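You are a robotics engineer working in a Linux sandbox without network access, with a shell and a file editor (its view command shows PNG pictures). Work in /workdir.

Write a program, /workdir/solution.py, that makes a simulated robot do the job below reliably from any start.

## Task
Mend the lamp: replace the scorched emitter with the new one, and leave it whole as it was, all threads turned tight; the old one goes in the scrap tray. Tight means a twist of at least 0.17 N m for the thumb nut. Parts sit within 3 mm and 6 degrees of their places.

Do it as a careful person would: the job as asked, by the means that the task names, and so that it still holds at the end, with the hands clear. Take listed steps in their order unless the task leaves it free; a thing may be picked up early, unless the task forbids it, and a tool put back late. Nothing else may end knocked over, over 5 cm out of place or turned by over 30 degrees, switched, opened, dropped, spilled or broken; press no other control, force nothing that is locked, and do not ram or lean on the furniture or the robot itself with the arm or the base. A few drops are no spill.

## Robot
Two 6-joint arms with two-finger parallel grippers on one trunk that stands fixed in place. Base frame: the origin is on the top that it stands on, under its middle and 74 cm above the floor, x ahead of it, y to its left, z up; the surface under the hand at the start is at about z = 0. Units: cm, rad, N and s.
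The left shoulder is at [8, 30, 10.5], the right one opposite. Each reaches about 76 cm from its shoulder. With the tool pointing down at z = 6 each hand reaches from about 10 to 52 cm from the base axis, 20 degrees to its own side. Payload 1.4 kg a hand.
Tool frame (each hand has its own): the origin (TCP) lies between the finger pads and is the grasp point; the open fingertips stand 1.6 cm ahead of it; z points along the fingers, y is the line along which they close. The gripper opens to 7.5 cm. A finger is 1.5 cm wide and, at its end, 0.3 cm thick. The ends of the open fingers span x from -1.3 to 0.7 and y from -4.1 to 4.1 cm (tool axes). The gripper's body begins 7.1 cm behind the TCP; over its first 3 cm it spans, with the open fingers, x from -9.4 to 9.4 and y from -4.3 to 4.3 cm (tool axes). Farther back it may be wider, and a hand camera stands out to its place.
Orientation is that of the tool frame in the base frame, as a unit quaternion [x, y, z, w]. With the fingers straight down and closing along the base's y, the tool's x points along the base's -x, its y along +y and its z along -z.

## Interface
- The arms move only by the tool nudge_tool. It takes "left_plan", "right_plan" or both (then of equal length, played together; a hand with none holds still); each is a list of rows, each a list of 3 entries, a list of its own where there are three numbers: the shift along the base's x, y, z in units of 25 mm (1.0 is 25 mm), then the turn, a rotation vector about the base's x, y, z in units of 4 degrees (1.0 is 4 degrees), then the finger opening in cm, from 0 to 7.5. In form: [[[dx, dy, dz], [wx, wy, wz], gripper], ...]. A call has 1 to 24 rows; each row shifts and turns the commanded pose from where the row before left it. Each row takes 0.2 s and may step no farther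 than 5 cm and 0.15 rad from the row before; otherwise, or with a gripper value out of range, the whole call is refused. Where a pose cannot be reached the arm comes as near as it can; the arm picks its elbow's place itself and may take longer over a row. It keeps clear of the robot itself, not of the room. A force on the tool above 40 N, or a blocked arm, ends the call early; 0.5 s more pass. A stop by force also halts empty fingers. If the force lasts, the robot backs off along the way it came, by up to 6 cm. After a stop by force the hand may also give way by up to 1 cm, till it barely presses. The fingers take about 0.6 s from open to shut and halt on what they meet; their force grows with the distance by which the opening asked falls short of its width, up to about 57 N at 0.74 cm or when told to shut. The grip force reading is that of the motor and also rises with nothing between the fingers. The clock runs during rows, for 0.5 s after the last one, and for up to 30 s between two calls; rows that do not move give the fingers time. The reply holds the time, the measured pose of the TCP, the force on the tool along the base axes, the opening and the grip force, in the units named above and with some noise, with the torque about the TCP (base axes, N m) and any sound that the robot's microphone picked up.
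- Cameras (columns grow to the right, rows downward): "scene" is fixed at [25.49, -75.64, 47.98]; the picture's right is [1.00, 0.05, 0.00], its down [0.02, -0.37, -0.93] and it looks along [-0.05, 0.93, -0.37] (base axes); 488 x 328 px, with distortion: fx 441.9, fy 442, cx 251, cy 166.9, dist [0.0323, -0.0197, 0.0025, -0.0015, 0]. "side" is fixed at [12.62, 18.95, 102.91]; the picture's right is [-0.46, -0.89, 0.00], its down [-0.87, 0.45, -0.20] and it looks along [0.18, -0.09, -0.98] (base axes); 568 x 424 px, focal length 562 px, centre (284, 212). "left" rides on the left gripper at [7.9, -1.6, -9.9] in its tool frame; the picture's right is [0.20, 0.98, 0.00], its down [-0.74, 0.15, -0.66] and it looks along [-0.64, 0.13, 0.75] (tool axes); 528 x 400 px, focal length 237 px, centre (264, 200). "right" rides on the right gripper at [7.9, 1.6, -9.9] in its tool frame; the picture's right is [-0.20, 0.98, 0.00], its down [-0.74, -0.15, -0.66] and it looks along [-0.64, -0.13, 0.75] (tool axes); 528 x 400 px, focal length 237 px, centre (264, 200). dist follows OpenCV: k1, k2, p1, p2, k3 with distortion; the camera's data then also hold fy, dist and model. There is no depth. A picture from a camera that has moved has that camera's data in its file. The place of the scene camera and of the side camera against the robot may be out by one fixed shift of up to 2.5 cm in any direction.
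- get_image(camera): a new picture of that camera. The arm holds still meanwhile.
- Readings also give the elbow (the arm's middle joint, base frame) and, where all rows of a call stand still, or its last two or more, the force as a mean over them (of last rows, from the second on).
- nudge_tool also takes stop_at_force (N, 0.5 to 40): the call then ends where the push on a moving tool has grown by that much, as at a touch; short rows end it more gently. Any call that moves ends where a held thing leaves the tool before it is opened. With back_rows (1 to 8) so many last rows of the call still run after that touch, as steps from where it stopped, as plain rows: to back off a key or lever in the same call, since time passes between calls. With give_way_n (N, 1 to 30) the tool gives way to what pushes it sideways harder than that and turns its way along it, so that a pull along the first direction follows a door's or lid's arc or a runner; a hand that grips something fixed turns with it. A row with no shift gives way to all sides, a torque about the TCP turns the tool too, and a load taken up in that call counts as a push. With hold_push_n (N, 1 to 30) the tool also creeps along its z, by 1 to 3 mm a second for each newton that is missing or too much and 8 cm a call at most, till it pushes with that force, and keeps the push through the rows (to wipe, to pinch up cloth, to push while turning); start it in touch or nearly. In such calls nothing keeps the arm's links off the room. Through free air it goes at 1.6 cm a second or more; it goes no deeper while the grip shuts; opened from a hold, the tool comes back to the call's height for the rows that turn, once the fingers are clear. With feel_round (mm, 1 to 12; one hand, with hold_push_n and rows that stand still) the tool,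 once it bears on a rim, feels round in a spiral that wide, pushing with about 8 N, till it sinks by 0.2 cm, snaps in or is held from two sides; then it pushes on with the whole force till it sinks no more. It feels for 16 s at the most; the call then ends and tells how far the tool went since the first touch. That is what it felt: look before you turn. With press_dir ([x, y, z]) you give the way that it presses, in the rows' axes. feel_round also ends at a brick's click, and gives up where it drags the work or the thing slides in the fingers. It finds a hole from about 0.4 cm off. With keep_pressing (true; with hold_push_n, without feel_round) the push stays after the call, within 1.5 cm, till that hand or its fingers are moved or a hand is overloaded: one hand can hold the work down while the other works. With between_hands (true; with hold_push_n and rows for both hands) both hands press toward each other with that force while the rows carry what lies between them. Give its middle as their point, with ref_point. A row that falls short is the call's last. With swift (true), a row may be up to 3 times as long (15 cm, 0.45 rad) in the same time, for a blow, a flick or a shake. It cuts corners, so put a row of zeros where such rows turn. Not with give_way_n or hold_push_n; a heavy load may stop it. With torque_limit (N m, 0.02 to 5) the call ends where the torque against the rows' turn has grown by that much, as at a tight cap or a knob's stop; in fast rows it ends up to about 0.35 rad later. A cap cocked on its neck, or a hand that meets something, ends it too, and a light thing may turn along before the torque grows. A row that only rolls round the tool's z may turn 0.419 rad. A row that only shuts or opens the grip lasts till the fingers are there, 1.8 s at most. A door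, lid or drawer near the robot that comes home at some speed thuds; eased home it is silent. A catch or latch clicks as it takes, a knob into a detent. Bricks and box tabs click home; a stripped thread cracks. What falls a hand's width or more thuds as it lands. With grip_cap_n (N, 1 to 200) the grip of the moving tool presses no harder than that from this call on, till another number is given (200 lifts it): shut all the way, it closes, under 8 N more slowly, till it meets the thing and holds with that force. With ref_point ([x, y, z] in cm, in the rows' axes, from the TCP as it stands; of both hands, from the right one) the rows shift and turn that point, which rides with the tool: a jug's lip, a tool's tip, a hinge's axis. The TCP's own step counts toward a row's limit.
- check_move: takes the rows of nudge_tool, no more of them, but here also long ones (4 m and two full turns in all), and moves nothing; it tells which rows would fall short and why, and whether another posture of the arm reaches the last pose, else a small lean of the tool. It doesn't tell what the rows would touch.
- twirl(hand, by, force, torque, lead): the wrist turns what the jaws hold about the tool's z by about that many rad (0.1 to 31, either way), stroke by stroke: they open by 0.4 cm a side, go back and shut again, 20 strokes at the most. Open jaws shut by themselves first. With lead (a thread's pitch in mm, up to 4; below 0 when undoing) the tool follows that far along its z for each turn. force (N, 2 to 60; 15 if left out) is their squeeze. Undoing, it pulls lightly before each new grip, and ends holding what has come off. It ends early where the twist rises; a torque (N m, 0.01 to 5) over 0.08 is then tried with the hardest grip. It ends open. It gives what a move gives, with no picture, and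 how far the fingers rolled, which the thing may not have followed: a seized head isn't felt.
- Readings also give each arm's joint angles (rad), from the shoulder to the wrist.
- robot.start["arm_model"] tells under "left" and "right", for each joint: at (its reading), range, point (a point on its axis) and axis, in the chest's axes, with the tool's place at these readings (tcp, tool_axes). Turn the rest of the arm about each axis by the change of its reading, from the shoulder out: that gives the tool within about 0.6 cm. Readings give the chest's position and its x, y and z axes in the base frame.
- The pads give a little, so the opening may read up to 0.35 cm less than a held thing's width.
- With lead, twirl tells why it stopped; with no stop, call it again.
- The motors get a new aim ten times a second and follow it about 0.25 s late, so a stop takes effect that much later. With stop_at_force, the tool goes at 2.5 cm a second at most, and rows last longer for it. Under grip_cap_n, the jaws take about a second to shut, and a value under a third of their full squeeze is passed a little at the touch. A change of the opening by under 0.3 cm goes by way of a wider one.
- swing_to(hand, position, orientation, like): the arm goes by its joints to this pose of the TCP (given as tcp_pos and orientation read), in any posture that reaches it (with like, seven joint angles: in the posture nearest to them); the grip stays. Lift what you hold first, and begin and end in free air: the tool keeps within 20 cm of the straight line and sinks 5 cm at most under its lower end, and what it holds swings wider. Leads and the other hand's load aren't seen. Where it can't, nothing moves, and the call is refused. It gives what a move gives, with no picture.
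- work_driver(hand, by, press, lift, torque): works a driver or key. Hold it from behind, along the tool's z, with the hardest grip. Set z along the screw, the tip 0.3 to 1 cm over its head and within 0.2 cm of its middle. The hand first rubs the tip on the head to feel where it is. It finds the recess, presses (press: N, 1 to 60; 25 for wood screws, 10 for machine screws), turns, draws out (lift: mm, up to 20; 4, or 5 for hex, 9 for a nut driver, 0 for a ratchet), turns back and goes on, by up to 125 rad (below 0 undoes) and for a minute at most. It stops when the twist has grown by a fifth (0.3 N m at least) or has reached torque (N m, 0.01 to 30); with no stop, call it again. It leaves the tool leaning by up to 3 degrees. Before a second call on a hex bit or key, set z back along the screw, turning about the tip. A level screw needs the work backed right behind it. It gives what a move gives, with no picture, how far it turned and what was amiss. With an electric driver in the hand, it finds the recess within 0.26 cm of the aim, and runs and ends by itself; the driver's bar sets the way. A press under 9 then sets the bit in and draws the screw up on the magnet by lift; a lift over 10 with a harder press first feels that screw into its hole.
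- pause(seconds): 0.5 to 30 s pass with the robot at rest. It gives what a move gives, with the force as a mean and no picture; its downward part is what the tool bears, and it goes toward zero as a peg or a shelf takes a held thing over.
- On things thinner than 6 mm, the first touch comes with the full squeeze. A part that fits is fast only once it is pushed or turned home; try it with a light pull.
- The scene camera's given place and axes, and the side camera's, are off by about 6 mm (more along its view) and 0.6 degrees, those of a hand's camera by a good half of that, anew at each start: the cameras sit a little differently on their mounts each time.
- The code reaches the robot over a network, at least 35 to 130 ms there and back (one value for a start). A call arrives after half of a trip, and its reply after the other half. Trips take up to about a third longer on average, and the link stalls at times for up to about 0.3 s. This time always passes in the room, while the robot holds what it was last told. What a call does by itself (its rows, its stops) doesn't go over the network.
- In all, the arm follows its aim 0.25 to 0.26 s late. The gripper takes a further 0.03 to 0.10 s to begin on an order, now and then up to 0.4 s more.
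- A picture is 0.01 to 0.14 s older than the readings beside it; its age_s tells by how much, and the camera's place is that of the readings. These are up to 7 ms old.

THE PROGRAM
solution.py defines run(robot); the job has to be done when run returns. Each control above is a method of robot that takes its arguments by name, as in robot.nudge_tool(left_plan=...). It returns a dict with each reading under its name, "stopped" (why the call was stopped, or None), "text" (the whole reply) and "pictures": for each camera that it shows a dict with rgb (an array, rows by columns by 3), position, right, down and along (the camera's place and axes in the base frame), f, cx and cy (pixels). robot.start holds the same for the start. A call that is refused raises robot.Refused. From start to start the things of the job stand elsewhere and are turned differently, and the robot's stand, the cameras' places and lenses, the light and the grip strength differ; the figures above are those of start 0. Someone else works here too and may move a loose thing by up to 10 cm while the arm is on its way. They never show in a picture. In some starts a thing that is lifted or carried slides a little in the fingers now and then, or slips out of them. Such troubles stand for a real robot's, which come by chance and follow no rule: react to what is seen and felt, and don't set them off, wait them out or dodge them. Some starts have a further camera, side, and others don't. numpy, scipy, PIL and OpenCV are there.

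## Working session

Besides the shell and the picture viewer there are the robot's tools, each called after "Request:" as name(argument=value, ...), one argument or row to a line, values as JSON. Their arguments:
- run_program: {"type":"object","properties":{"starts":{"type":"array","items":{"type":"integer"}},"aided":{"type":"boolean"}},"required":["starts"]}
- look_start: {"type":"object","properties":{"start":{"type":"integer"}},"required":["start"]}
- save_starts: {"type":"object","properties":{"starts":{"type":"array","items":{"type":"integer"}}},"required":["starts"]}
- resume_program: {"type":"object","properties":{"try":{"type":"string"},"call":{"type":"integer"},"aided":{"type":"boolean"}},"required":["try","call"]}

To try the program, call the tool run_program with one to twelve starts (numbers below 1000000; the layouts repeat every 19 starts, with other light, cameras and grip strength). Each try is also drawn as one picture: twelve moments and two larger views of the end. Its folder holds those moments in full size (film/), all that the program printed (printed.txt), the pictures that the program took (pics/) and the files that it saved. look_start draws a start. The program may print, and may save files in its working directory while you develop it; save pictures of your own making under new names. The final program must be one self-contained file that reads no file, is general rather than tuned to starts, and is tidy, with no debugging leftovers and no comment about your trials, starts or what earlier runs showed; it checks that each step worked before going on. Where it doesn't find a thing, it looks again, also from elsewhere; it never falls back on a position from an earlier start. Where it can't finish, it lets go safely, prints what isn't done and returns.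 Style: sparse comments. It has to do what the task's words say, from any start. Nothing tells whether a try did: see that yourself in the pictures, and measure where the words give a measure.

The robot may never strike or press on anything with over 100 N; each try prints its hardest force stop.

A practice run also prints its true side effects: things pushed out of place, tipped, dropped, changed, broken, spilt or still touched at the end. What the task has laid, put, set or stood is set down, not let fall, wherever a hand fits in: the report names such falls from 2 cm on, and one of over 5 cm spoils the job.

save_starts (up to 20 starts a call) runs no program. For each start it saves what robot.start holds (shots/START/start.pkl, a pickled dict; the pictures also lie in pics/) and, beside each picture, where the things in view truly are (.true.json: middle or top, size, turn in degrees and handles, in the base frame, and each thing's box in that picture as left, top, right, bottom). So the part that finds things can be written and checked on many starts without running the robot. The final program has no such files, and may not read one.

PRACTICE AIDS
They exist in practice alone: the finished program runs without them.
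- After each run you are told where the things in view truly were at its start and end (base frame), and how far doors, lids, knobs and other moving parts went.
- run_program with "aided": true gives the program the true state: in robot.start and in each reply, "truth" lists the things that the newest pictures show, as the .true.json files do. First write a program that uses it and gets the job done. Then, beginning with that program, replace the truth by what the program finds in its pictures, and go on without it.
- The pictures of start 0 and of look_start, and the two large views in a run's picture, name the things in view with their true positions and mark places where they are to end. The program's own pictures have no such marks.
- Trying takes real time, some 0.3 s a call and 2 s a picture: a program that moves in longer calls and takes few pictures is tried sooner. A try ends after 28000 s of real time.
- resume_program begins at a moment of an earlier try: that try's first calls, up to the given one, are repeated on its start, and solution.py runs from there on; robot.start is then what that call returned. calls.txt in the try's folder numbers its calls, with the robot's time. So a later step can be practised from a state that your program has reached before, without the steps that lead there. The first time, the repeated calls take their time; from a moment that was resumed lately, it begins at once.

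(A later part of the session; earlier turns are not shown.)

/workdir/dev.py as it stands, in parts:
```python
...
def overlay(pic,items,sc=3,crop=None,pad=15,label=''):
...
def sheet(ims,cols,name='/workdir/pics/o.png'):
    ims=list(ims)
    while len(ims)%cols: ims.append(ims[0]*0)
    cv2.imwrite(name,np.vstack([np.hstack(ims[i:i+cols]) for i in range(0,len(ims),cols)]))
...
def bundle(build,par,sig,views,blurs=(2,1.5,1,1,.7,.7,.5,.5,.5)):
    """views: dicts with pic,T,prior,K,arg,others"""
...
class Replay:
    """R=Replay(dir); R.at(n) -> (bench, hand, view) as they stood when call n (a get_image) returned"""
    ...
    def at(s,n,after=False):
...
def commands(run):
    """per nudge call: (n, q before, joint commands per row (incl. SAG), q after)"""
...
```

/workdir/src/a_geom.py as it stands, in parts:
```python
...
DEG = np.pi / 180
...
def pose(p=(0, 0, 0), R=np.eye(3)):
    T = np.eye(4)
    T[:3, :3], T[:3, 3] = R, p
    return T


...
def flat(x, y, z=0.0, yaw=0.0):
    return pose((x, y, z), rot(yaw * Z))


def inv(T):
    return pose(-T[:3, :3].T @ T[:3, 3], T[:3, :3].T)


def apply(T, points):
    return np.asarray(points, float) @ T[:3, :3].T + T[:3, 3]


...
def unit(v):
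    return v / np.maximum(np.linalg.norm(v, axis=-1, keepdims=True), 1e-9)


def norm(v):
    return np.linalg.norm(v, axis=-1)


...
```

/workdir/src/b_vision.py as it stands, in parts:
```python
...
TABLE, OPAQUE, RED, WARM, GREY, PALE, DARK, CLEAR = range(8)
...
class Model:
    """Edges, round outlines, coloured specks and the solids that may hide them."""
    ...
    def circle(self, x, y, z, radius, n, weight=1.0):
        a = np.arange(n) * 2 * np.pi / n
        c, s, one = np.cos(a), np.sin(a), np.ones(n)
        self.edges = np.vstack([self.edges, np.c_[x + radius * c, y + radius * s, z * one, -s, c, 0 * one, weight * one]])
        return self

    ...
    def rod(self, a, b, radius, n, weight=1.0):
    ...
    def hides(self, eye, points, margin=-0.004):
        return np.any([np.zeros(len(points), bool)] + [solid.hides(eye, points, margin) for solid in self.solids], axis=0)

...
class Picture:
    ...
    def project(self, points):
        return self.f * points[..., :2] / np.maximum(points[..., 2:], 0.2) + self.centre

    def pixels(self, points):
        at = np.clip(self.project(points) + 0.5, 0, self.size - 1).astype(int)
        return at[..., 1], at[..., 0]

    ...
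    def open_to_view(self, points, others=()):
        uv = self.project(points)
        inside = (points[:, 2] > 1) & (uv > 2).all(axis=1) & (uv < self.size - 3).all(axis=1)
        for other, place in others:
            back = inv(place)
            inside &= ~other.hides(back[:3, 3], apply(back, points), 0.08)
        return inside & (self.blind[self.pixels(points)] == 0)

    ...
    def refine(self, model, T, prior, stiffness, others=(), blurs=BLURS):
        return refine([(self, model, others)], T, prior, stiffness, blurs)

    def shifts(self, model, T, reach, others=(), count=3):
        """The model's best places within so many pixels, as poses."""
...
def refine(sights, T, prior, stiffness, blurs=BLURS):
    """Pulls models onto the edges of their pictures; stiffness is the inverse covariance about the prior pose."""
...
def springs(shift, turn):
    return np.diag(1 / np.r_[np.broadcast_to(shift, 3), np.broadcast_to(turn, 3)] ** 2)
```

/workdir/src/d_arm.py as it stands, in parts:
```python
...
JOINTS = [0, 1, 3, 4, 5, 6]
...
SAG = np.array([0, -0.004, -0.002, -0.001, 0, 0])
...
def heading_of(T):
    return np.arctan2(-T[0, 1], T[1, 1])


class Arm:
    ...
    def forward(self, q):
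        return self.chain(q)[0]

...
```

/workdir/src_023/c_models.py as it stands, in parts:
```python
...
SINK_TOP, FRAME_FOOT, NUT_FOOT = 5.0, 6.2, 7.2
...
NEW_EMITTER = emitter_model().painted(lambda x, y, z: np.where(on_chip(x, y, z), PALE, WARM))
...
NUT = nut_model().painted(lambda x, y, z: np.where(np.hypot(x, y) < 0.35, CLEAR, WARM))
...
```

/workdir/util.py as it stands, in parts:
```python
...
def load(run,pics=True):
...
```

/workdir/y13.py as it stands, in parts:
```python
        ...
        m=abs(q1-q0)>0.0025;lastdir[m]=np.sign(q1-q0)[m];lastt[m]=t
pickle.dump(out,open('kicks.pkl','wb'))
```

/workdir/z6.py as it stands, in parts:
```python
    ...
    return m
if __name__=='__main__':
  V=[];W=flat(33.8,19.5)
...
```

```bash
cd /workdir && cat > y15.py <<'E'
from dev import *
import pickle
np.set_printoptions(precision=3,suppress=True,linewidth=200)
a,C=commands('025_start108');print(a.limits.T)
D=pickle.load(open('kicks.pkl','rb'))
for d in D:
    if d[0]=='025_start108' and d[2]==4 and d[3]>0: print('(%d k%d g%d q%d)'%(d[1],d[3]*1000,d[4]*1000,d[-1]*1000),end=' ')
for n,q0,c,q1 in C:
    if n in(284,286): print(q0)
L=load('runs/025_start108',pics=False)
for n in (258,284,286,296): print(L[n][1],L[n][2]['text'][:700].replace('\n',' | '))
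E
python3 y15.py
```

```text
[[-2.583 -1.536  0.035 -1.536  0.035 -2.059]
 [ 3.019  2.059  3.054  1.536  3.107  2.059]]
(50 k33 g6 q1550) (57 k34 g6 q1550) (61 k29 g4 q1552) (85 k39 g6 q1546) (95 k46 g10 q1552) (102 k49 g14 q1550) (109 k44 g12 q1552) (125 k41 g12 q1545) (138 k24 g4 q1555) (155 k18 g0 q1552) (184 k29 g4 q1511) (186 k27 g0 q1515) (188 k30 g0 q1515) (190 k33 g3 q1515) (213 k32 g2 q1555) (215 k33 g3 q1557) (246 k39 g9 q1609) (252 k45 g7 q1607) (254 k49 g12 q1614) (256 k29 g0 q1627) (258 k33 g0 q1628) (260 k37 g0 q1628) (262 k39 g0 q1628) (276 k48 g4 q1625) (278 k45 g7 q1630) (282 k45 g1 q1634) (284 k48 g0 q1635) (286 k48 g0 q1635) (288 k47 g2 q1635) (292 k58 g5 q1634) (294 k43 g0 q1639) (296 k46 g0 q1639) (298 k44 g0 q1639) (300 k44 g2 q1639) (302 k44 g0 q1641) (304 k45 g0 q1641) (306 k45 g0 q1641) (312 k46 g2 q1639) (314 k60 g6 q1642) (320 k41 g8 q1663) (330 k44 g5 q1660) (343 k36 g4 q1651) (379 k41 g0 q1637) (381 k41 g0 q1637) (383 k45 g0 q1637) (393 k66 g20 q1662) (397 k44 g8 q1662) (405 k40 g6 q1665) (433 k56 g19 q1555) (466 k38 g11 q1553) (483 k31 g4 q1555) (515 k35 g8 q1599) (529 k32 g0 q1637) (531 k31 g2 q1637) (533 k33 g0 q1639) (535 k37 g2 q1639) (541 k37 g8 q1637) (553 k39 g9 q1642) (559 k50 g14 q1644) (567 k46 g6 q1663) (569 k35 g0 q1669) (571 k38 g0 q1669) (575 k44 g10 q1667) (579 k35 g9 q1670) (583 k28 g2 q1670) (620 k33 g0 q1607) (622 k33 g2 q1607) (630 k33 g6 q1614) (643 k31 g4 q1630) (669 k38 g4 q1583) (671 k34 g0 q1587) (673 k35 g0 q1587) (675 k38 g0 q1587) (677 k43 g1 q1587) (679 k45 g0 q1588) (681 k48 g0 q1588) (683 k47 g0 q1588) (693 k48 g0 q1620) (697 k43 g-6 q1630) (701 k56 g2 q1632) (703 k55 g0 q1634) (705 k59 g1 q1634) (707 k57 g0 q1635) (709 k59 g0 q1635) (711 k59 g2 q1635) (713 k59 g0 q1637) (715 k49 g0 q1637) (717 k49 g0 q1637) (719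 k49 g0 q1637) (725 k59 g2 q1651) (727 k56 g0 q1653) (729 k55 g0 q1653) (731 k53 g2 q1653) (733 k55 g0 q1655) (735 k56 g0 q1656) (737 k56 g0 q1656) (739 k59 g2 q1656) (741 k60 g0 q1658) (743 k59 g2 q1658) (745 k58 g0 q1660) (747 k61 g2 q1660) (749 k58 g0 q1662) (751 k59 g0 q1662) (753 k65 g1 q1662) (755 k59 g0 q1663) (757 k58 g0 q1663) (759 k56 g2 q1663) (761 k62 g2 q1665) (763 k57 g0 q1667) (781 k48 g12 q1552) [0.124 0.148 1.778 1.326 1.635 1.597]
[0.124 0.148 1.778 1.326 1.635 1.597]
{'left_plan': [[[-0.004, -0.036, 0.0], [-0.030487805989712406, 0.0036159186798748644, -0.0258045033436055], 1.5], [[0.02, 0.22400000000000003, -0.04], [0.4715090231986035, -0.056400172062582854, -0.04397945378427884], 1.5], [[-0.02, -0.196, 0.036], [-0.4148330339114852, 0.04962079904883633, 0.03869306703684809], 1.5]]} time_s: 462.6 | left_tcp_pos: [33.77, 23.23, 9.5] | left_orientation: [-0.672, 0.739, 0.057, -0.011] | left_force: [-0.3, -0.4, 0.6] | left_torque: [0.0, 0.01, 0.01] | left_finger_gap: 2.24 | left_grasp_force: 48.8 | left_joint angles: [0.119, 0.138, 0.0, 1.792, 1.311, 1.628, 1.597] | left_elbow: [11.6, 29.3, 36.69] | right_tcp_pos: [25.68, -39.81, 15.07] | right_orientation: [0.221, 0.975, -0.005, -0.007] | right_force: [0.1, 0.0, 0.5] | right_torque: [0.01, -0.03, -0.01] | right_finger_gap: 7.5 | right_grasp_force: 0.1 | right_joint angles: [-0.45, -0.017, 0.0, 1.744, 1.428, 1.585, -0.007] | right_elbow: [7.39, -30.7, 36.9] | left joints allow a turn about the tool's z of: [3.84, -0.349] | chest position: [-0.0, -0.01, 10.5]
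{'left_plan': [[[0.016, -0.032, 0.004], [-0.06807775522236381, -0.020381007979440056, 0.006810929173349216], 1.5], [[0.036, 0.324, -0.05600000000000001], [0.6803569060161134, -0.08483433820287811, -0.07111290135631328], 1.5], [[-0.032, -0.292, 0.048], [-0.6088380955828571, 0.07591659091683992, 0.063637545309379], 1.5]]} time_s: 484.0 | left_tcp_pos: [33.74, 23.2, 9.56] | left_orientation: [-0.669, 0.74, 0.064, -0.011] | left_force: [0.3, 0.5, -0.9] | left_torque: [0.07, 0.06, -0.01] | left_finger_gap: 2.24 | left_grasp_force: 48.6 | left_joint angles: [0.124, 0.148, 0.0, 1.778, 1.326, 1.635, 1.597] | left_elbow: [11.89, 29.3, 36.6] | right_tcp_pos: [25.67, -39.81, 15.07] | right_orientation: [0.221, 0.975, -0.005, -0.007] | right_force: [0.4, 0.0, 0.7] | right_torque: [0.01, 0.01, 0.02] | right_finger_gap: 7.5 | right_grasp_force: 0.1 | right_joint angles: [-0.45, -0.017, 0.0, 1.744, 1.428, 1.585, -0.007] | right_elbow: [7.39, -30.7, 36.9] | left joints allow a turn about the tool's z of: [3.84, -0.349] | chest position: [-0.0, -0.01, 10.5] | c
{'left_plan': [[[-0.004, -0.032, 0.008], [-0.07151881043325631, 0.008917747286038146, 0.007475356046934169], 1.5], [[0.036, 0.32799999999999996, -0.05600000000000001], [0.6847071468116938, -0.085376773791689, -0.0715676012966485], 1.5], [[-0.032, -0.296, 0.048], [-0.6179266831457204, 0.07704985539064314, 0.06458751116569783], 1.5]]} time_s: 485.5 | left_tcp_pos: [33.75, 23.23, 9.56] | left_orientation: [-0.669, 0.74, 0.064, -0.011] | left_force: [-0.5, -0.3, 0.2] | left_torque: [0.02, 0.05, -0.02] | left_finger_gap: 2.24 | left_grasp_force: 48.8 | left_joint angles: [0.124, 0.148, 0.0, 1.778, 1.326, 1.635, 1.597] | left_elbow: [11.89, 29.3, 36.6] | right_tcp_pos: [25.67, -39.81, 15.07] | right_orientation: [0.221, 0.975, -0.005, -0.007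] | right_force: [-1.0, 0.2, 1.4] | right_torque: [-0.03, -0.01, -0.02] | right_finger_gap: 7.5 | right_grasp_force: 0.1 | right_joint angles: [-0.45, -0.017, 0.0, 1.744, 1.428, 1.585, -0.007] | right_elbow: [7.39, -30.7, 36.9] | left joints allow a turn about the tool's z of: [3.84, -0.349] | chest position: [-0.0, -0.01, 1
{'left_plan': [[[-0.004, -0.04, 0.004], [-0.04208453979592555, 0.005290304712967443, -0.02506158334058939], 1.5], [[0.032, 0.312, -0.052000000000000005], [0.6535531701130857, -0.08281991603634649, -0.05570036869048797], 1.5], [[-0.032, -0.288, 0.048], [-0.5989087240485553, 0.07589523317674965, 0.051043187099348276], 1.5]]} time_s: 493.9 | left_tcp_pos: [33.74, 23.2, 9.54] | left_orientation: [-0.669, 0.741, 0.058, -0.004] | left_force: [-0.4, 0.0, -0.4] | left_torque: [0.0, -0.06, -0.01] | left_finger_gap: 2.24 | left_grasp_force: 49.1 | left_joint angles: [0.127, 0.131, 0.0, 1.796, 1.306, 1.639, 1.597] | left_elbow: [11.41, 29.29, 36.69] | right_tcp_pos: [25.67, -39.81, 15.07] | right_orientation: [0.221, 0.975, -0.005, -0.007] | right_force: [0.6, -0.9, 0.5] | right_torque: [0.0, -0.01, -0.01] | right_finger_gap: 7.5 | right_grasp_force: 0.0 | right_joint angles: [-0.45, -0.017, 0.0, 1.744, 1.428, 1.585, -0.007] | right_elbow: [7.39, -30.7, 36.9] | left joints allow a turn about the tool's z of: [3.84, -0.349] | chest position: [-0.0, -0.01, 1
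```

```bash
cd /workdir && cat > y16.py <<'E'
from dev import *
import sys
ims=[]
for run,ns in (('025_start108',(241,402)),('025_start117',(233,300))):
    R=Replay(run)
    for n in ns:
        b,h,v=R.at(n,True);part=R.bench.things[R.L[n][2]['state']['hands'][h.name][3]]
        T=h.mount@inv(part.grip);c=v.project(apply(T,(0,0,.6))).astype(int);box=[c[0]-40,c[1]-35,c[0]+40,c[1]+45]
        ims+=[overlay(v,[],5,box,label=f'{run} {n}'),overlay(v,[(NUT,T)],5,box)]
sheet(ims,4)
E
python3 y16.py; grep -E " (at|held|closed) " runs/025_start108/out.txt | cut -c1-100 | tail -22
```

```text
362 556 at [ 0.04 -0.11  0.12  0.04  0.11  0.57]
363 558 closed 2.26 2.4
365 560 held [-0.13 -0.14 -0.05] 1.5
374 571 held [-0.16 -0.17 -0.03] 4.4
410 603 held [-0.23 -0.26 -0.07] 6.8
424 617 held [-0.27 -0.31 -0.02] 10.0
436 633 at [ 0.03 -0.09 -0.01 -0.22 -0.09  2.37]
437 635 closed 2.22 2.4
439 637 held [-0.13  0.07  0.18] 1.5
497 759 at [-0.07 -0.07  0.06  0.2  -0.09 -5.73]
498 760 closed 2.24 2.4
500 762 held [ 0.02 -0.23  0.1 ] 1.2
592 843 held [ 0.04 -0.49  0.05] 8.5
602 858 at [-0.08 -0.08  0.03  0.07 -0.35 -0.12]
603 860 closed 2.28 2.4
605 861 held [-0.23 -0.1   0.14] 1.3
638 893 held [-0.37 -0.17  0.04] 4.3
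649 903 held [-0.39 -0.17  0.07] 7.2
659 919 at [ 0.1  -0.01  0.07  0.06  0.32 -1.95]
660 920 closed 2.26 2.4
662 922 held [-0.01  0.03  0.12] 0.5
765 1009 held [-0.12  0.25  0.06] 5.3
```

View /workdir/pics/o.png

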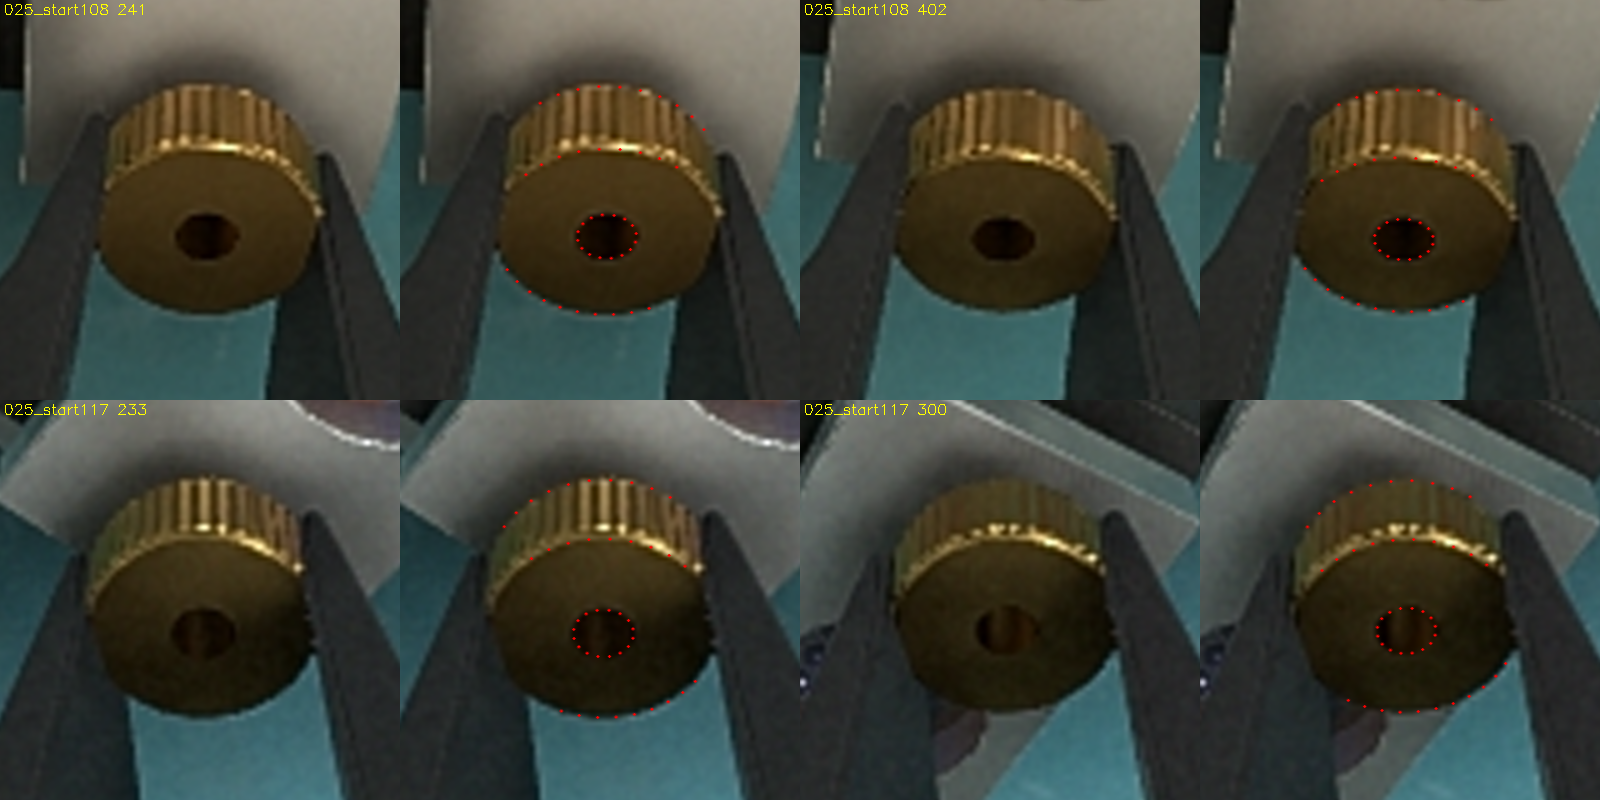

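```bash
cd /workdir && cat > y17.py <<'E'
from dev import *
import sys
f=lambda x,k=100:' '.join('%4d'%round(v*k) for v in x)
for run in sys.argv[1:]:
    R=Replay(run);a,C=commands(run);C={c[0]:c for c in C};print(run);prev=None
    for l in open(f'runs/{run}/out.txt'):
        w=l.split()
        if len(w)<4: continue
        if w[2]=='pull' and prev: print('   pull',w[3])
        if w[2]=='closed':
            S=R.L[int(w[0])+1][2]['state'];held=S['hands'][a.name][3]
            if held and held>=5: g0=S['things'][held][1];print('   picked: head at',f(apply(inv(g0),Z)),'tilt',f(inv(g0)[:2,2]/DEG,10))
        if w[2]=='miss':
            n=int(w[0]);S=R.L[n+1][2]['state'];held=R.L[n][2]['state']['hands'][a.name][3]
            if held<5: continue
            T,g,_=S['things'][held];L=S['things'][0][0];mount=S['hands'][a.name][0]
            st=min((apply(L,(0,y,7.81)) for y in(-3.4,3.4)),key=lambda p:norm(p-T[:3,3]))
            q=np.array(R.L[n-1][2][a.name+'_joint angles'])[JOINTS]
            tool=a.forward(q+S['hands'][a.name][2]);T=tool@inv(g);eye=(tool@inv(mount))[:3,3]
            c=C.get(n-1)
            if c and len(c[2])==5 and prev==n-2:
                want=c[2][-1]-SAG-c[1]
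                if abs(want[1])>0.012 and abs(np.delete(want,1)).max()<0.002:
                    ray=T[:3,3]-eye;t=(st-T[:3,3])[:2]@ray[:2]/(ray[:2]@ray[:2]);p=T[:3,3]+t*ray
                    lat=np.cross(unit(ray*(1,1,0)),p-st)[2]
                    print(n,'lat, z on axis',f([lat,p[2]-st[2]]),'| head vision',f(apply(inv(g),Z)),'touch',f(apply(inv(tool),apply(T,Z)+t*ray)),'tilt',f(inv(g)[:2,2]/DEG,10))
            prev=n
E
python3 y17.py 025_start108 025_start116 025_start117 024_start111 023_start106
```

```text
025_start108
   picked: head at   20   -4   69 tilt   -2   -1
241 lat, z on axis    2   -2 | head vision   32   -1   56 touch   21    1   72 tilt  -30   18
251 lat, z on axis    4    0 | head vision   32   -1   56 touch   18    1   75 tilt  -33   18
265 lat, z on axis    1    6 | head vision   30   -1   59 touch   25    0   67 tilt  -39   14
267 lat, z on axis    1    6 | head vision   31   -1   59 touch   24    0   67 tilt  -39   15
269 lat, z on axis    0    5 | head vision   30   -1   59 touch   24    0   68 tilt  -38   15
271 lat, z on axis    0    5 | head vision   30   -1   60 touch   23    0   69 tilt  -38   15
273 lat, z on axis   -1    4 | head vision   30   -1   59 touch   22    1   70 tilt  -38   15
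291 lat, z on axis    2    6 | head vision   32   -1   59 touch   26    0   69 tilt  -48   11
309 lat, z on axis    2    6 | head vision   33   -1   58 touch   26    0   68 tilt  -49    9
317 lat, z on axis    3    6 | head vision   35   -1   57 touch   28    1   68 tilt  -57    7
327 lat, z on axis    1    1 | head vision   34   -1   59 touch   25    1   73 tilt  -57    8
348 lat, z on axis    3   -2 | head vision   35    0   57 touch   25    2   71 tilt  -68   18
   picked: head at    9   -2   65 tilt    0    2
371 lat, z on axis    3    2 | head vision   16    0   56 touch    8    2   66 tilt  -28    8
   pull 1.36
386 lat, z on axis    3   -4 | head vision   21    0   50 touch    8    2   69 tilt  -64    8
402 lat, z on axis    4   -2 | head vision   23   -1   48 touch    8    2   71 tilt  -68    7
418 lat, z on axis    3   -4 | head vision   25   -1   47 touch    8    2   72 tilt  -83   14
   picked: head at    8    5   83 tilt   -1    2
447 lat, z on axis    2    0 | head vision   13    0   76 touch    9    1   82 tilt  -25    5
   pull 0.05
   picked: head at   17    8   75 tilt   -1   -3
512 lat, z on axis    0   -5 | head vision   26    0   67 touch   17    1   80 tilt  -41   16
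524 lat, z on axis    2   -8 | head vision   29   -1   64 touch   14    2   86 tilt  -45   16
538 lat, z on axis    1    2 | head vision   29   -1   64 touch   20    1   77 tilt  -47   10
546 lat, z on axis    2   -3 | head vision   28    0   65 touch   17    2   81 tilt  -51    5
556 lat, z on axis    2   -5 | head vision   29    0   64 touch   16    2   84 tilt  -56    7
562 lat, z on axis    2   -8 | head vision   33   -1   63 touch   16    2   87 tilt  -67    8
574 lat, z on axis    3    3 | head vision   33    0   60 touch   23    2   76 tilt  -65   -6
586 lat, z on axis   -1   -4 | head vision   29   -1   66 touch   19    1   82 tilt  -81    2
   picked: head at   19    3   79 tilt   -4    0
615 lat, z on axis    1   -5 | head vision   29    0   66 touch   18    2   82 tilt  -29   13
625 lat, z on axis    0    3 | head vision   29   -1   66 touch   22    0   77 tilt  -34   15
635 lat, z on axis    0    5 | head vision   26    0   70 touch   23    0   74 tilt  -36    7
   pull 1.23
646 lat, z on axis   -1   -2 | head vision   25    0   72 touch   21    1   78 tilt  -54   12
   pull 1.19
   picked: head at    4   -2   74 tilt    2    1
686 lat, z on axis   -2   -4 | head vision   11   -1   67 touch    3    1   79 tilt  -35    8
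722 lat, z on axis    2    0 | head vision   23   -1   59 touch   10    1   78 tilt  -58    0
775 lat, z on axis   -1   -5 | head vision   12    1   72 touch   10    1   76 tilt  -60   12
   pull 0.08
025_start116
   picked: head at   25   -1   83 tilt   -4    2
251 lat, z on axis    4   -6 | head vision   27    0   78 touch   24   -1   83 tilt  -25   -9
   pull 0.08
   picked: head at   -6    5   78 tilt    5    0
371 lat, z on axis    5   -9 | head vision   -5    0   74 touch   -9   -1   80 tilt  -37   -7
   pull 0.09
025_start117
   picked: head at    5   -1  103 tilt   -2    1
233 lat, z on axis    3   -6 | head vision   11    0   89 touch    6   -1   96 tilt  -16  -10
   pull 0.0
   picked: head at   18    4   96 tilt   -5   -1
300 lat, z on axis    3   -9 | head vision   -4   -1  113 touch  -11   -2  125 tilt  -27    2
   pull 1.15
313 lat, z on axis    7   -7 | head vision    6    0  108 touch    2   -1  114 tilt  -54   -5
   pull 1.1
   picked: head at   11    0   88 tilt   -3   -1
343 lat, z on axis    8   -7 | head vision   22   -1   85 touch   21   -1   87 tilt  -22   -6
   pull 0.16
024_start111
   picked: head at   16   21   90 tilt   -1    0
287 lat, z on axis   -2   -5 | head vision   20   -1   79 touch   16   -1   85 tilt  -43  -11
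   pull 0.01
   picked: head at   33    4  105 tilt   -6    2
   picked: head at   44   35   69 tilt   -4   -2
414 lat, z on axis    1    6 | head vision   45   -1   65 touch   48   -1   60 tilt  -28  -16
   pull 0.09
   pull 0.06
023_start106
   picked: head at    0  -14   75 tilt    0   -3
   picked: head at   19    3   90 tilt   -1   -2
275 lat, z on axis    0   -2 | head vision   33    0   77 touch   28    1   85 tilt  -24   14
   pull 0.07
   picked: head at   19   -8   81 tilt    0   -2
   picked: head at    4   12   90 tilt   -2   -2
368 lat, z on axis   -2   -2 | head vision   30    1   58 touch   24    2   68 tilt  -17   11
   pull 0.06
```

```bash
cd /workdir && cat > y18.py <<'E'
from dev import *
import sys,pickle
f=lambda x,k=100:' '.join('%4d'%round(v*k) for v in x)
V=[]
for run in '025_start108 025_start116 025_start117 024_start111 023_start106 025_start100 024_start112'.split():
    R=Replay(run);k=0;g0=None
    for l in open(f'runs/{run}/out.txt'):
        w=l.split()
        if len(w)<4: continue
        n=int(w[0]) if w[0].isdigit() else 0
        if w[2]=='STEP': stp=' '.join(w[3:7])
        if w[2]=='nut' and ('screw' in stp or 'take' in stp):
            k+=1
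            if k%4: continue
            b,h,v=R.at(n,True);L=b.lamp.pose
            if h.tool()[2,3]>10.5: continue
            st=min((apply(L,(0,y,NUT_FOOT+float(w[3]))) for y in(-3.4,3.4)),key=lambda p:norm(p-h.tool()[:3,3]))
            T=v.world@flat(*st,heading_of(h.tool()))
            V.append(dict(run=run,kind='open',s=[(v,0,())],T=T,prior=T,K=springs((0.02,0.04,0.015),0.002)))
        if w[2]=='closed':
            S=R.L[n+1][2]['state'];held=[x[3] for x in S['hands'].values() if x[3]]
            g0=S['things'][held[0]][1] if held and held[0]>=5 else None;left=4
        if w[2] in('held','miss') and g0 is not None and left:
            left-=1;b,h,v=R.at(n,True);T=h.mount@inv(g0);T=T@flat(0,0,0,heading_of(g0))
            T=max((v.refine(NUT,t,t,springs(.3,.002)) for t in [T]+v.shifts(NUT,T,12)),key=lambda a:a.score).T
            c=apply(T,Z);T=pose(c*(norm(apply(h.mount@inv(g0),Z))/norm(c)-1))@T
            V.append(dict(run=run,kind='shut%d'%round(g0[2,3]*100),s=[(v,0,())],T=T,prior=T,K=springs((0.02,0.04,0.015),0.002)))
def build(p,arg):
    m=Model().circle(0,0,p['zt'],p['rt'],36).circle(0,0,p['zl'],p['rl'],36).circle(0,0,1.5,p['rb'],16)
    m.rod((0,0,0),(0,0,.557),0.6,2)
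    return m.rod((0,0,p['zl']+.01),(0,0,1.43),1.22,0)
def report(m):
    acc={}
    for v in V:
        ft=v['s'][0][0].refine(m,v['prior'],v['prior'],springs(.3,.04));d=inv(v['prior'])@ft.T
        acc.setdefault((v['run'],v['kind']),[]).append(np.r_[d[:3,3],d[:2,2]/DEG/10,ft.support])
    return {k:np.median(a,0) for k,a in acc.items()}
if __name__=='__main__':
    r0=report(NUT)
    p=bundle(build,dict(zt=1.505,rt=1.181,zl=.557,rl=1.259,rb=.313),{'*':.05},V,(1.5,1,.7,.6,.55,.55))
    r1=report(build(p,0))
    for k in r0: print(k[0],k[1].ljust(8),f(r0[k]),' | ',f(r1[k]))
E
time python3 y18.py
```

```text
zt=1.507(0.002) rt=1.165(0.001) zl=0.486(0.004) rl=1.235(0.002) rb=0.314(0.001)
025_start108 open       -2    0    4   10    1   73  |    -3    0    8    3    0   74
025_start108 shut169    -9   -1    7   14    1   81  |    -3   -1    4    1    0   82
025_start108 shut165    -9   -1    6   14    2   78  |    -3   -1    3    2    1   78
025_start108 shut183    -7   -1    6   12    1   80  |    -1   -1    2   -1    1   81
025_start108 shut176    -9   -1    6   13    4   71  |    -2   -1    2   -1    3   71
025_start108 shut179    -9   -2    9   10    4   73  |    -4   -2    6   -2    3   74
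025_start108 shut174    -6   -1    4   13   -1   70  |     0    0    1    0   -1   71
025_start116 open       -1    0   -1   15    1   67  |    -3    1    4    8    3   67
025_start116 shut184    -2    3    0    7  -10   64  |     2    2   -1   -4   -7   66
025_start116 shut178    -2    2   -3   17   -8   64  |     4    1   -7    4   -8   65
025_start117 open       -2    2    0    7   -4   67  |    -3    1    4   -1    1   69
025_start117 shut203    -6    3    7    3   -8   65  |    -3    2    7   -8   -4   67
025_start117 shut196    15   -3  -25   12    1   63  |    18   -4  -25    0    2   64
025_start117 shut188    -5    2    4    7   -6   64  |    -2    2    5   -4   -3   66
024_start111 open        1   -2   -4   15   -1   68  |    -2   -2    1    7   -2   69
024_start111 shut190    -3    2    0   12   -7   62  |     1    1   -1    0   -6   64
024_start111 shut205    -2    2   -2   14   -6   63  |     0    0    0    4   -2   64
024_start111 shut170     0    3   -3    6  -15   70  |     3    2   -2   -3  -10   72
023_start106 open        0   -1    0   12    3   77  |    -2   -2    4    6    3   79
023_start106 shut175    48   11  -77    6   -6   72  |    47   12  -72   -2   -9   74
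023_start106 shut190   -15   -4   19    9    5   79  |   -12   -3   18   -2    2   79
023_start106 shut181   -19   -4   23   12    3   76  |   -15   -3   21    0    1   76
025_start100 open       -1   -4   -2    9    3   63  |    -3   -2    4    3    1   64
024_start112 open        1    2   -6   20   -2   66  |     0    1   -2   12   -2   67
024_start112 shut182    -3    0   -3   19    3   68  |     2    1   -5    7    0   69
024_start112 shut177    -2   -2   -2   17    7   73  |     1    0   -3    7    2   74
024_start112 shut171     6    1  -15   16    8   69  |     9    2  -15    6    6   70
real	0m17.971s
user	0m14.441s
sys	0m3.710s
```

```bash
cd /workdir && awk '$1>=198 && $1<=226' runs/025_start100/out.txt | grep -v "False" | cut -c1-130 | head -30; echo; awk '$1>=202 && $1<=212' runs/025_start100/out.txt | grep "judge" | sort -k7,7nr | head -8; grep -E "FOUND" runs/025_start116/out.txt
```

```text
198 394 judge window frame True 0.77 0.93 1.0 84 [ 30.87 -38.01  -0.08] 1
198 394 at [ 0.02 -0.1   0.06  0.36 -0.29 -0.07]
199 396 closed 4.34 4.38
201 397 judge window frame True 0.76 0.94 0.92 68 [ 30.74 -38.     1.19] 1
201 397 held [-0.01  0.08  0.17] 0.5
202 400 SAYS ['stopped in row 10 (right hand): the held thing left the tool; the commanded pose is now the measured one']
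203 401 TROUBLE the window frame slipped out
205 403 judge window frame True 0.72 1.0 1.0 41 [ 56.59 -27.87   2.09] 89
205 403 judge window frame True 0.72 1.0 1.0 41 [ 56.5  -27.88   2.19] 89
205 403 judge window frame True 0.72 1.0 1.0 41 [ 56.48 -28.92   2.39] 91
205 403 judge window frame True 0.72 1.0 1.0 41 [ 56.93 -28.84   1.97] 91
205 403 judge window frame True 0.72 1.0 1.0 41 [ 56.9  -28.85   1.99] 91
205 403 judge window frame True 0.69 1.0 1.0 37 [ 56.07 -28.99   2.41] 91
205 403 judge window frame True 0.38 0.99 1.0 11 [ 51.66 -25.15   1.46] 90
205 403 judge window frame True 0.37 0.99 1.0 9 [ 51.29 -25.21   1.81] 90
210 420 judge window frame True 0.53 1.0 0.95 24 [ 50.12 -21.81   2.37] 90
210 420 judge window frame True 0.42 1.0 1.0 17 [ 50.45 -24.11   2.55] 90
210 420 judge window frame True 0.41 1.0 1.0 16 [ 50.86 -25.06   2.43] 90
210 420 judge window frame True 0.46 1.0 1.0 20 [ 50.45 -23.46   2.43] 90
210 420 judge window frame True 0.45 1.0 1.0 19 [ 51.67 -24.18   2.32] 90
212 424 judge window frame True 0.42 1.0 1.0 16 [ 50.06 -21.62   2.79] 90
212 424 FOUND window frame [ 50.13 -21.68   2.19] 111 90
212 424 grip window frame 2.68 1.4 [ 50.28 -21.65   3.61] 0.22 0.42
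212 424 DONE

205 403 judge window frame True 0.72 1.0 1.0 41 [ 56.48 -28.92   2.39] 91
205 403 judge window frame True 0.72 1.0 1.0 41 [ 56.5  -27.88   2.19] 89
205 403 judge window frame True 0.72 1.0 1.0 41 [ 56.59 -27.87   2.09] 89
205 403 judge window frame True 0.72 1.0 1.0 41 [ 56.9  -28.85   1.99] 91
205 403 judge window frame True 0.72 1.0 1.0 41 [ 56.93 -28.84   1.97] 91
205 403 judge window frame True 0.69 1.0 1.0 37 [ 56.07 -28.99   2.41] 91
210 420 judge window frame True 0.53 1.0 0.95 24 [ 50.12 -21.81   2.37] 90
210 420 judge window frame True 0.46 1.0 1.0 20 [ 50.45 -23.46   2.43] 90
296 568 FOUND thumb nut [29.39 -2.64  7.81] 141 0
300 579 FOUND thumb nut [29.57 -2.68  7.81] 118 0
309 601 FOUND thumb nut [29.59 -2.25  7.81] 124 0
318 626 FOUND thumb nut [29.54 -2.26  7.81] 101 0
334 659 FOUND thumb nut [30.16 -2.9   7.81] 87 0
347 691 FOUND thumb nut [17.33 -2.83  0.  ] 79 0
```

```bash
cd /workdir && python3 - <<'E'
from dev import *
R=Replay('025_start100');print([n for n in R.shots if 190<n<230])
E
cat show.py
```

```text
[193, 196, 198, 201, 205, 208, 210, 212]
from dev import *
import sys
# show.py scale cols run:call[,call..] ...
ims=[]
for a in sys.argv[3:]:
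    run,calls=a.split(':');R=Replay(run)
    for n in map(int,calls.split(',')):
        n=min(R.shots,key=lambda s:abs(s-n));b,h,v=R.at(n,True)
        ims.append(overlay(v,[(t.model,v.world@t.pose,b.others(v,t)) for t in b.things if t.pose is not None],float(sys.argv[1]),label=f'{run} {n}'))
sheet(ims,int(sys.argv[2]))
```

```bash
cd /workdir && python3 show.py 1.2 2 025_start100:205,208,210 025_start116:296
```

```text
(no output)
```

View /workdir/pics/o.png

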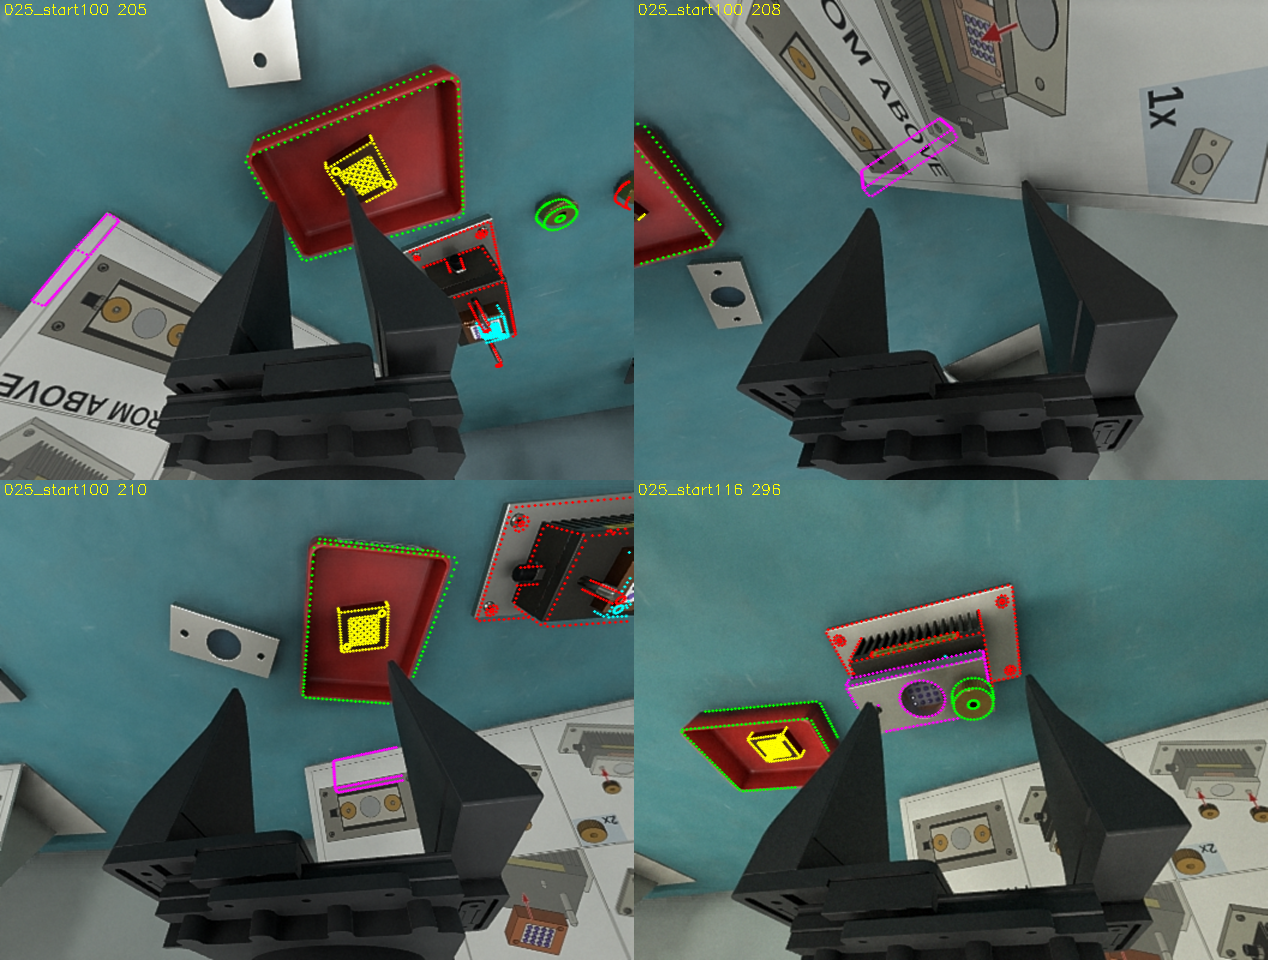

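```bash
cd /workdir && for d in runs/02[2345]*; do echo -n "$d: "; awk '$3=="judge"{n=$4; s=$7; l=$8; sc=$10} $3=="at"{printf "%s %s/%s/%s  ",substr(n,1,3),s,l,sc}' $d/out.txt | cut -c1-260; echo; done; ls *.py | tr '\n' ' '
```

```text
runs/022_start100: 
runs/022_start102: 
runs/022_start104: 
runs/022_start107: 
runs/022_start108: 
runs/022_start109: 
runs/022_start110: 
runs/022_start111: 
runs/022_start112: 
runs/022_start115: 
runs/022_start116: 
runs/022_start117: 
runs/023_start100: thu 0.72/0.92/32  

runs/023_start106: win 0.83/1.0/85  sco 0.67/0.91/67  new 0.87/0.79/103  win 0.83/0.89/94  thu 0.71/0.69/32  thu 0.67/0.69/29  thu 0.71/0.68/32  thu 0.65/0.63/27  

runs/023_start108: 
runs/023_start111: 
runs/024_start100: win 0.8/0.96/77  sco 0.59/0.92/50  

runs/024_start111: win 0.78/0.97/78  sco 0.6/0.99/51  new 0.74/0.63/72  win 0.65/0.95/61  thu 0.67/0.74/28  thu 0.67/0.74/29  thu 0.69/0.69/30  

runs/024_start112: win 0.76/1.0/75  sco 0.51/0.98/37  new 0.75/0.89/84  win 0.75/0.88/80  thu 0.61/0.81/24  thu 0.62/0.77/25  thu 0.61/0.76/24  

runs/024_start116: win 0.8/0.97/76  sco 0.6/0.99/52  

runs/025_start100: win 0.77/0.96/76  sco 0.59/0.96/50  new 0.81/0.56/101  win 0.77/0.93/84  

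runs/025_start108: win 0.82/1.0/84  sco 0.61/0.92/52  new 0.79/0.67/88  win 0.82/0.89/91  thu 0.69/0.74/31  thu 0.7/0.74/31  thu 0.72/0.75/32  thu 0.67/0.7/29  thu 0.65/0.67/27  thu 0.66/0.65/28  

runs/025_start116: win 0.78/0.99/74  sco 0.61/0.99/53  new 0.78/0.72/96  win 0.66/0.96/64  thu 0.67/0.74/29  thu 0.63/0.76/26  

runs/025_start117: win 0.83/0.98/85  sco 0.65/0.99/59  new 0.83/0.7/97  win 0.81/0.93/90  thu 0.72/0.68/32  thu 0.7/0.66/31  thu 0.71/0.64/32  

an1.py an2.py b2.py base.py body.py dev.py ed.py kin.py logw.py mont.py nuts.py r106.py servo.py show.py solution.py summ.py tb.py tile.py util.py y1.py y10.py y11.py y12.py y13.py y14.py y15.py y16.py y17.py y18.py y2.py y3.py y4.py y5.py y6.py y7.py y8.py y9.py z1.py z10.py z11.py z12.py z2.py z3.py z4.py z5.py z6.py z7.py z8.py z9.py 
```

```bash
cd /workdir && cat > y19.py <<'E'
from dev import *
ims=[]
for run in '025_start100 024_start111 025_start108 025_start117'.split():
    R=Replay(run);prev=None
    for l in open(f'runs/{run}/out.txt'):
        w=l.split()
        if len(w)>3 and w[2]=='at' and prev[3]=='new': break
        prev=w
    n=int(w[0]);b,h,v=R.at(n,True);T=v.world@b.new.pose
    c=v.project(apply(T,(0,0,.6))).astype(int);box=[c[0]-50,c[1]-50,c[0]+50,c[1]+50]
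    ims.append(overlay(v,[],3,box,label=run))
    sp=NEW_EMITTER.specks[~NEW_EMITTER.hides(inv(T)[:3,3],NEW_EMITTER.specks[:,:3])];p=apply(T,sp[:,:3]);k=v.open_to_view(p)
    print(run,[(int(col),int((k&(sp[:,3]==col)).sum()),v.colours[:,*v.pixels(p[k&(sp[:,3]==col)])].mean(1).round(1).tolist()) for col in set(sp[:,3])])
    v.rgb=np.zeros_like(v.rgb)
    for col,rgb in((TABLE,(0,120,120)),(GREY,(120,120,120)),(PALE,(255,255,255)),(WARM,(255,200,0)),(RED,(255,0,0))): v.rgb[v.colours[col]]=rgb
    ims.append(overlay(v,[],3,box))
sheet(ims,4)
E
python3 y19.py
```

```text
025_start100 [(3, 144, [0.0, 1.0, 0.0, 0.6, 0.1, 0.0, 1.0]), (5, 55, [0.0, 1.0, 0.0, 0.0, 1.0, 0.5, 0.9])]
024_start111 [(3, 144, [0.0, 1.0, 0.0, 0.6, 0.2, 0.0, 1.0]), (5, 55, [0.0, 1.0, 0.0, 0.0, 1.0, 0.5, 0.7])]
025_start108 [(3, 108, [0.0, 1.0, 0.0, 0.9, 0.0, 0.0, 1.0]), (5, 55, [0.0, 1.0, 0.0, 0.1, 0.9, 0.3, 0.9])]
025_start117 [(3, 106, [0.0, 1.0, 0.0, 0.6, 0.3, 0.0, 1.0]), (5, 55, [0.0, 1.0, 0.0, 0.0, 1.0, 0.9, 0.4])]
```

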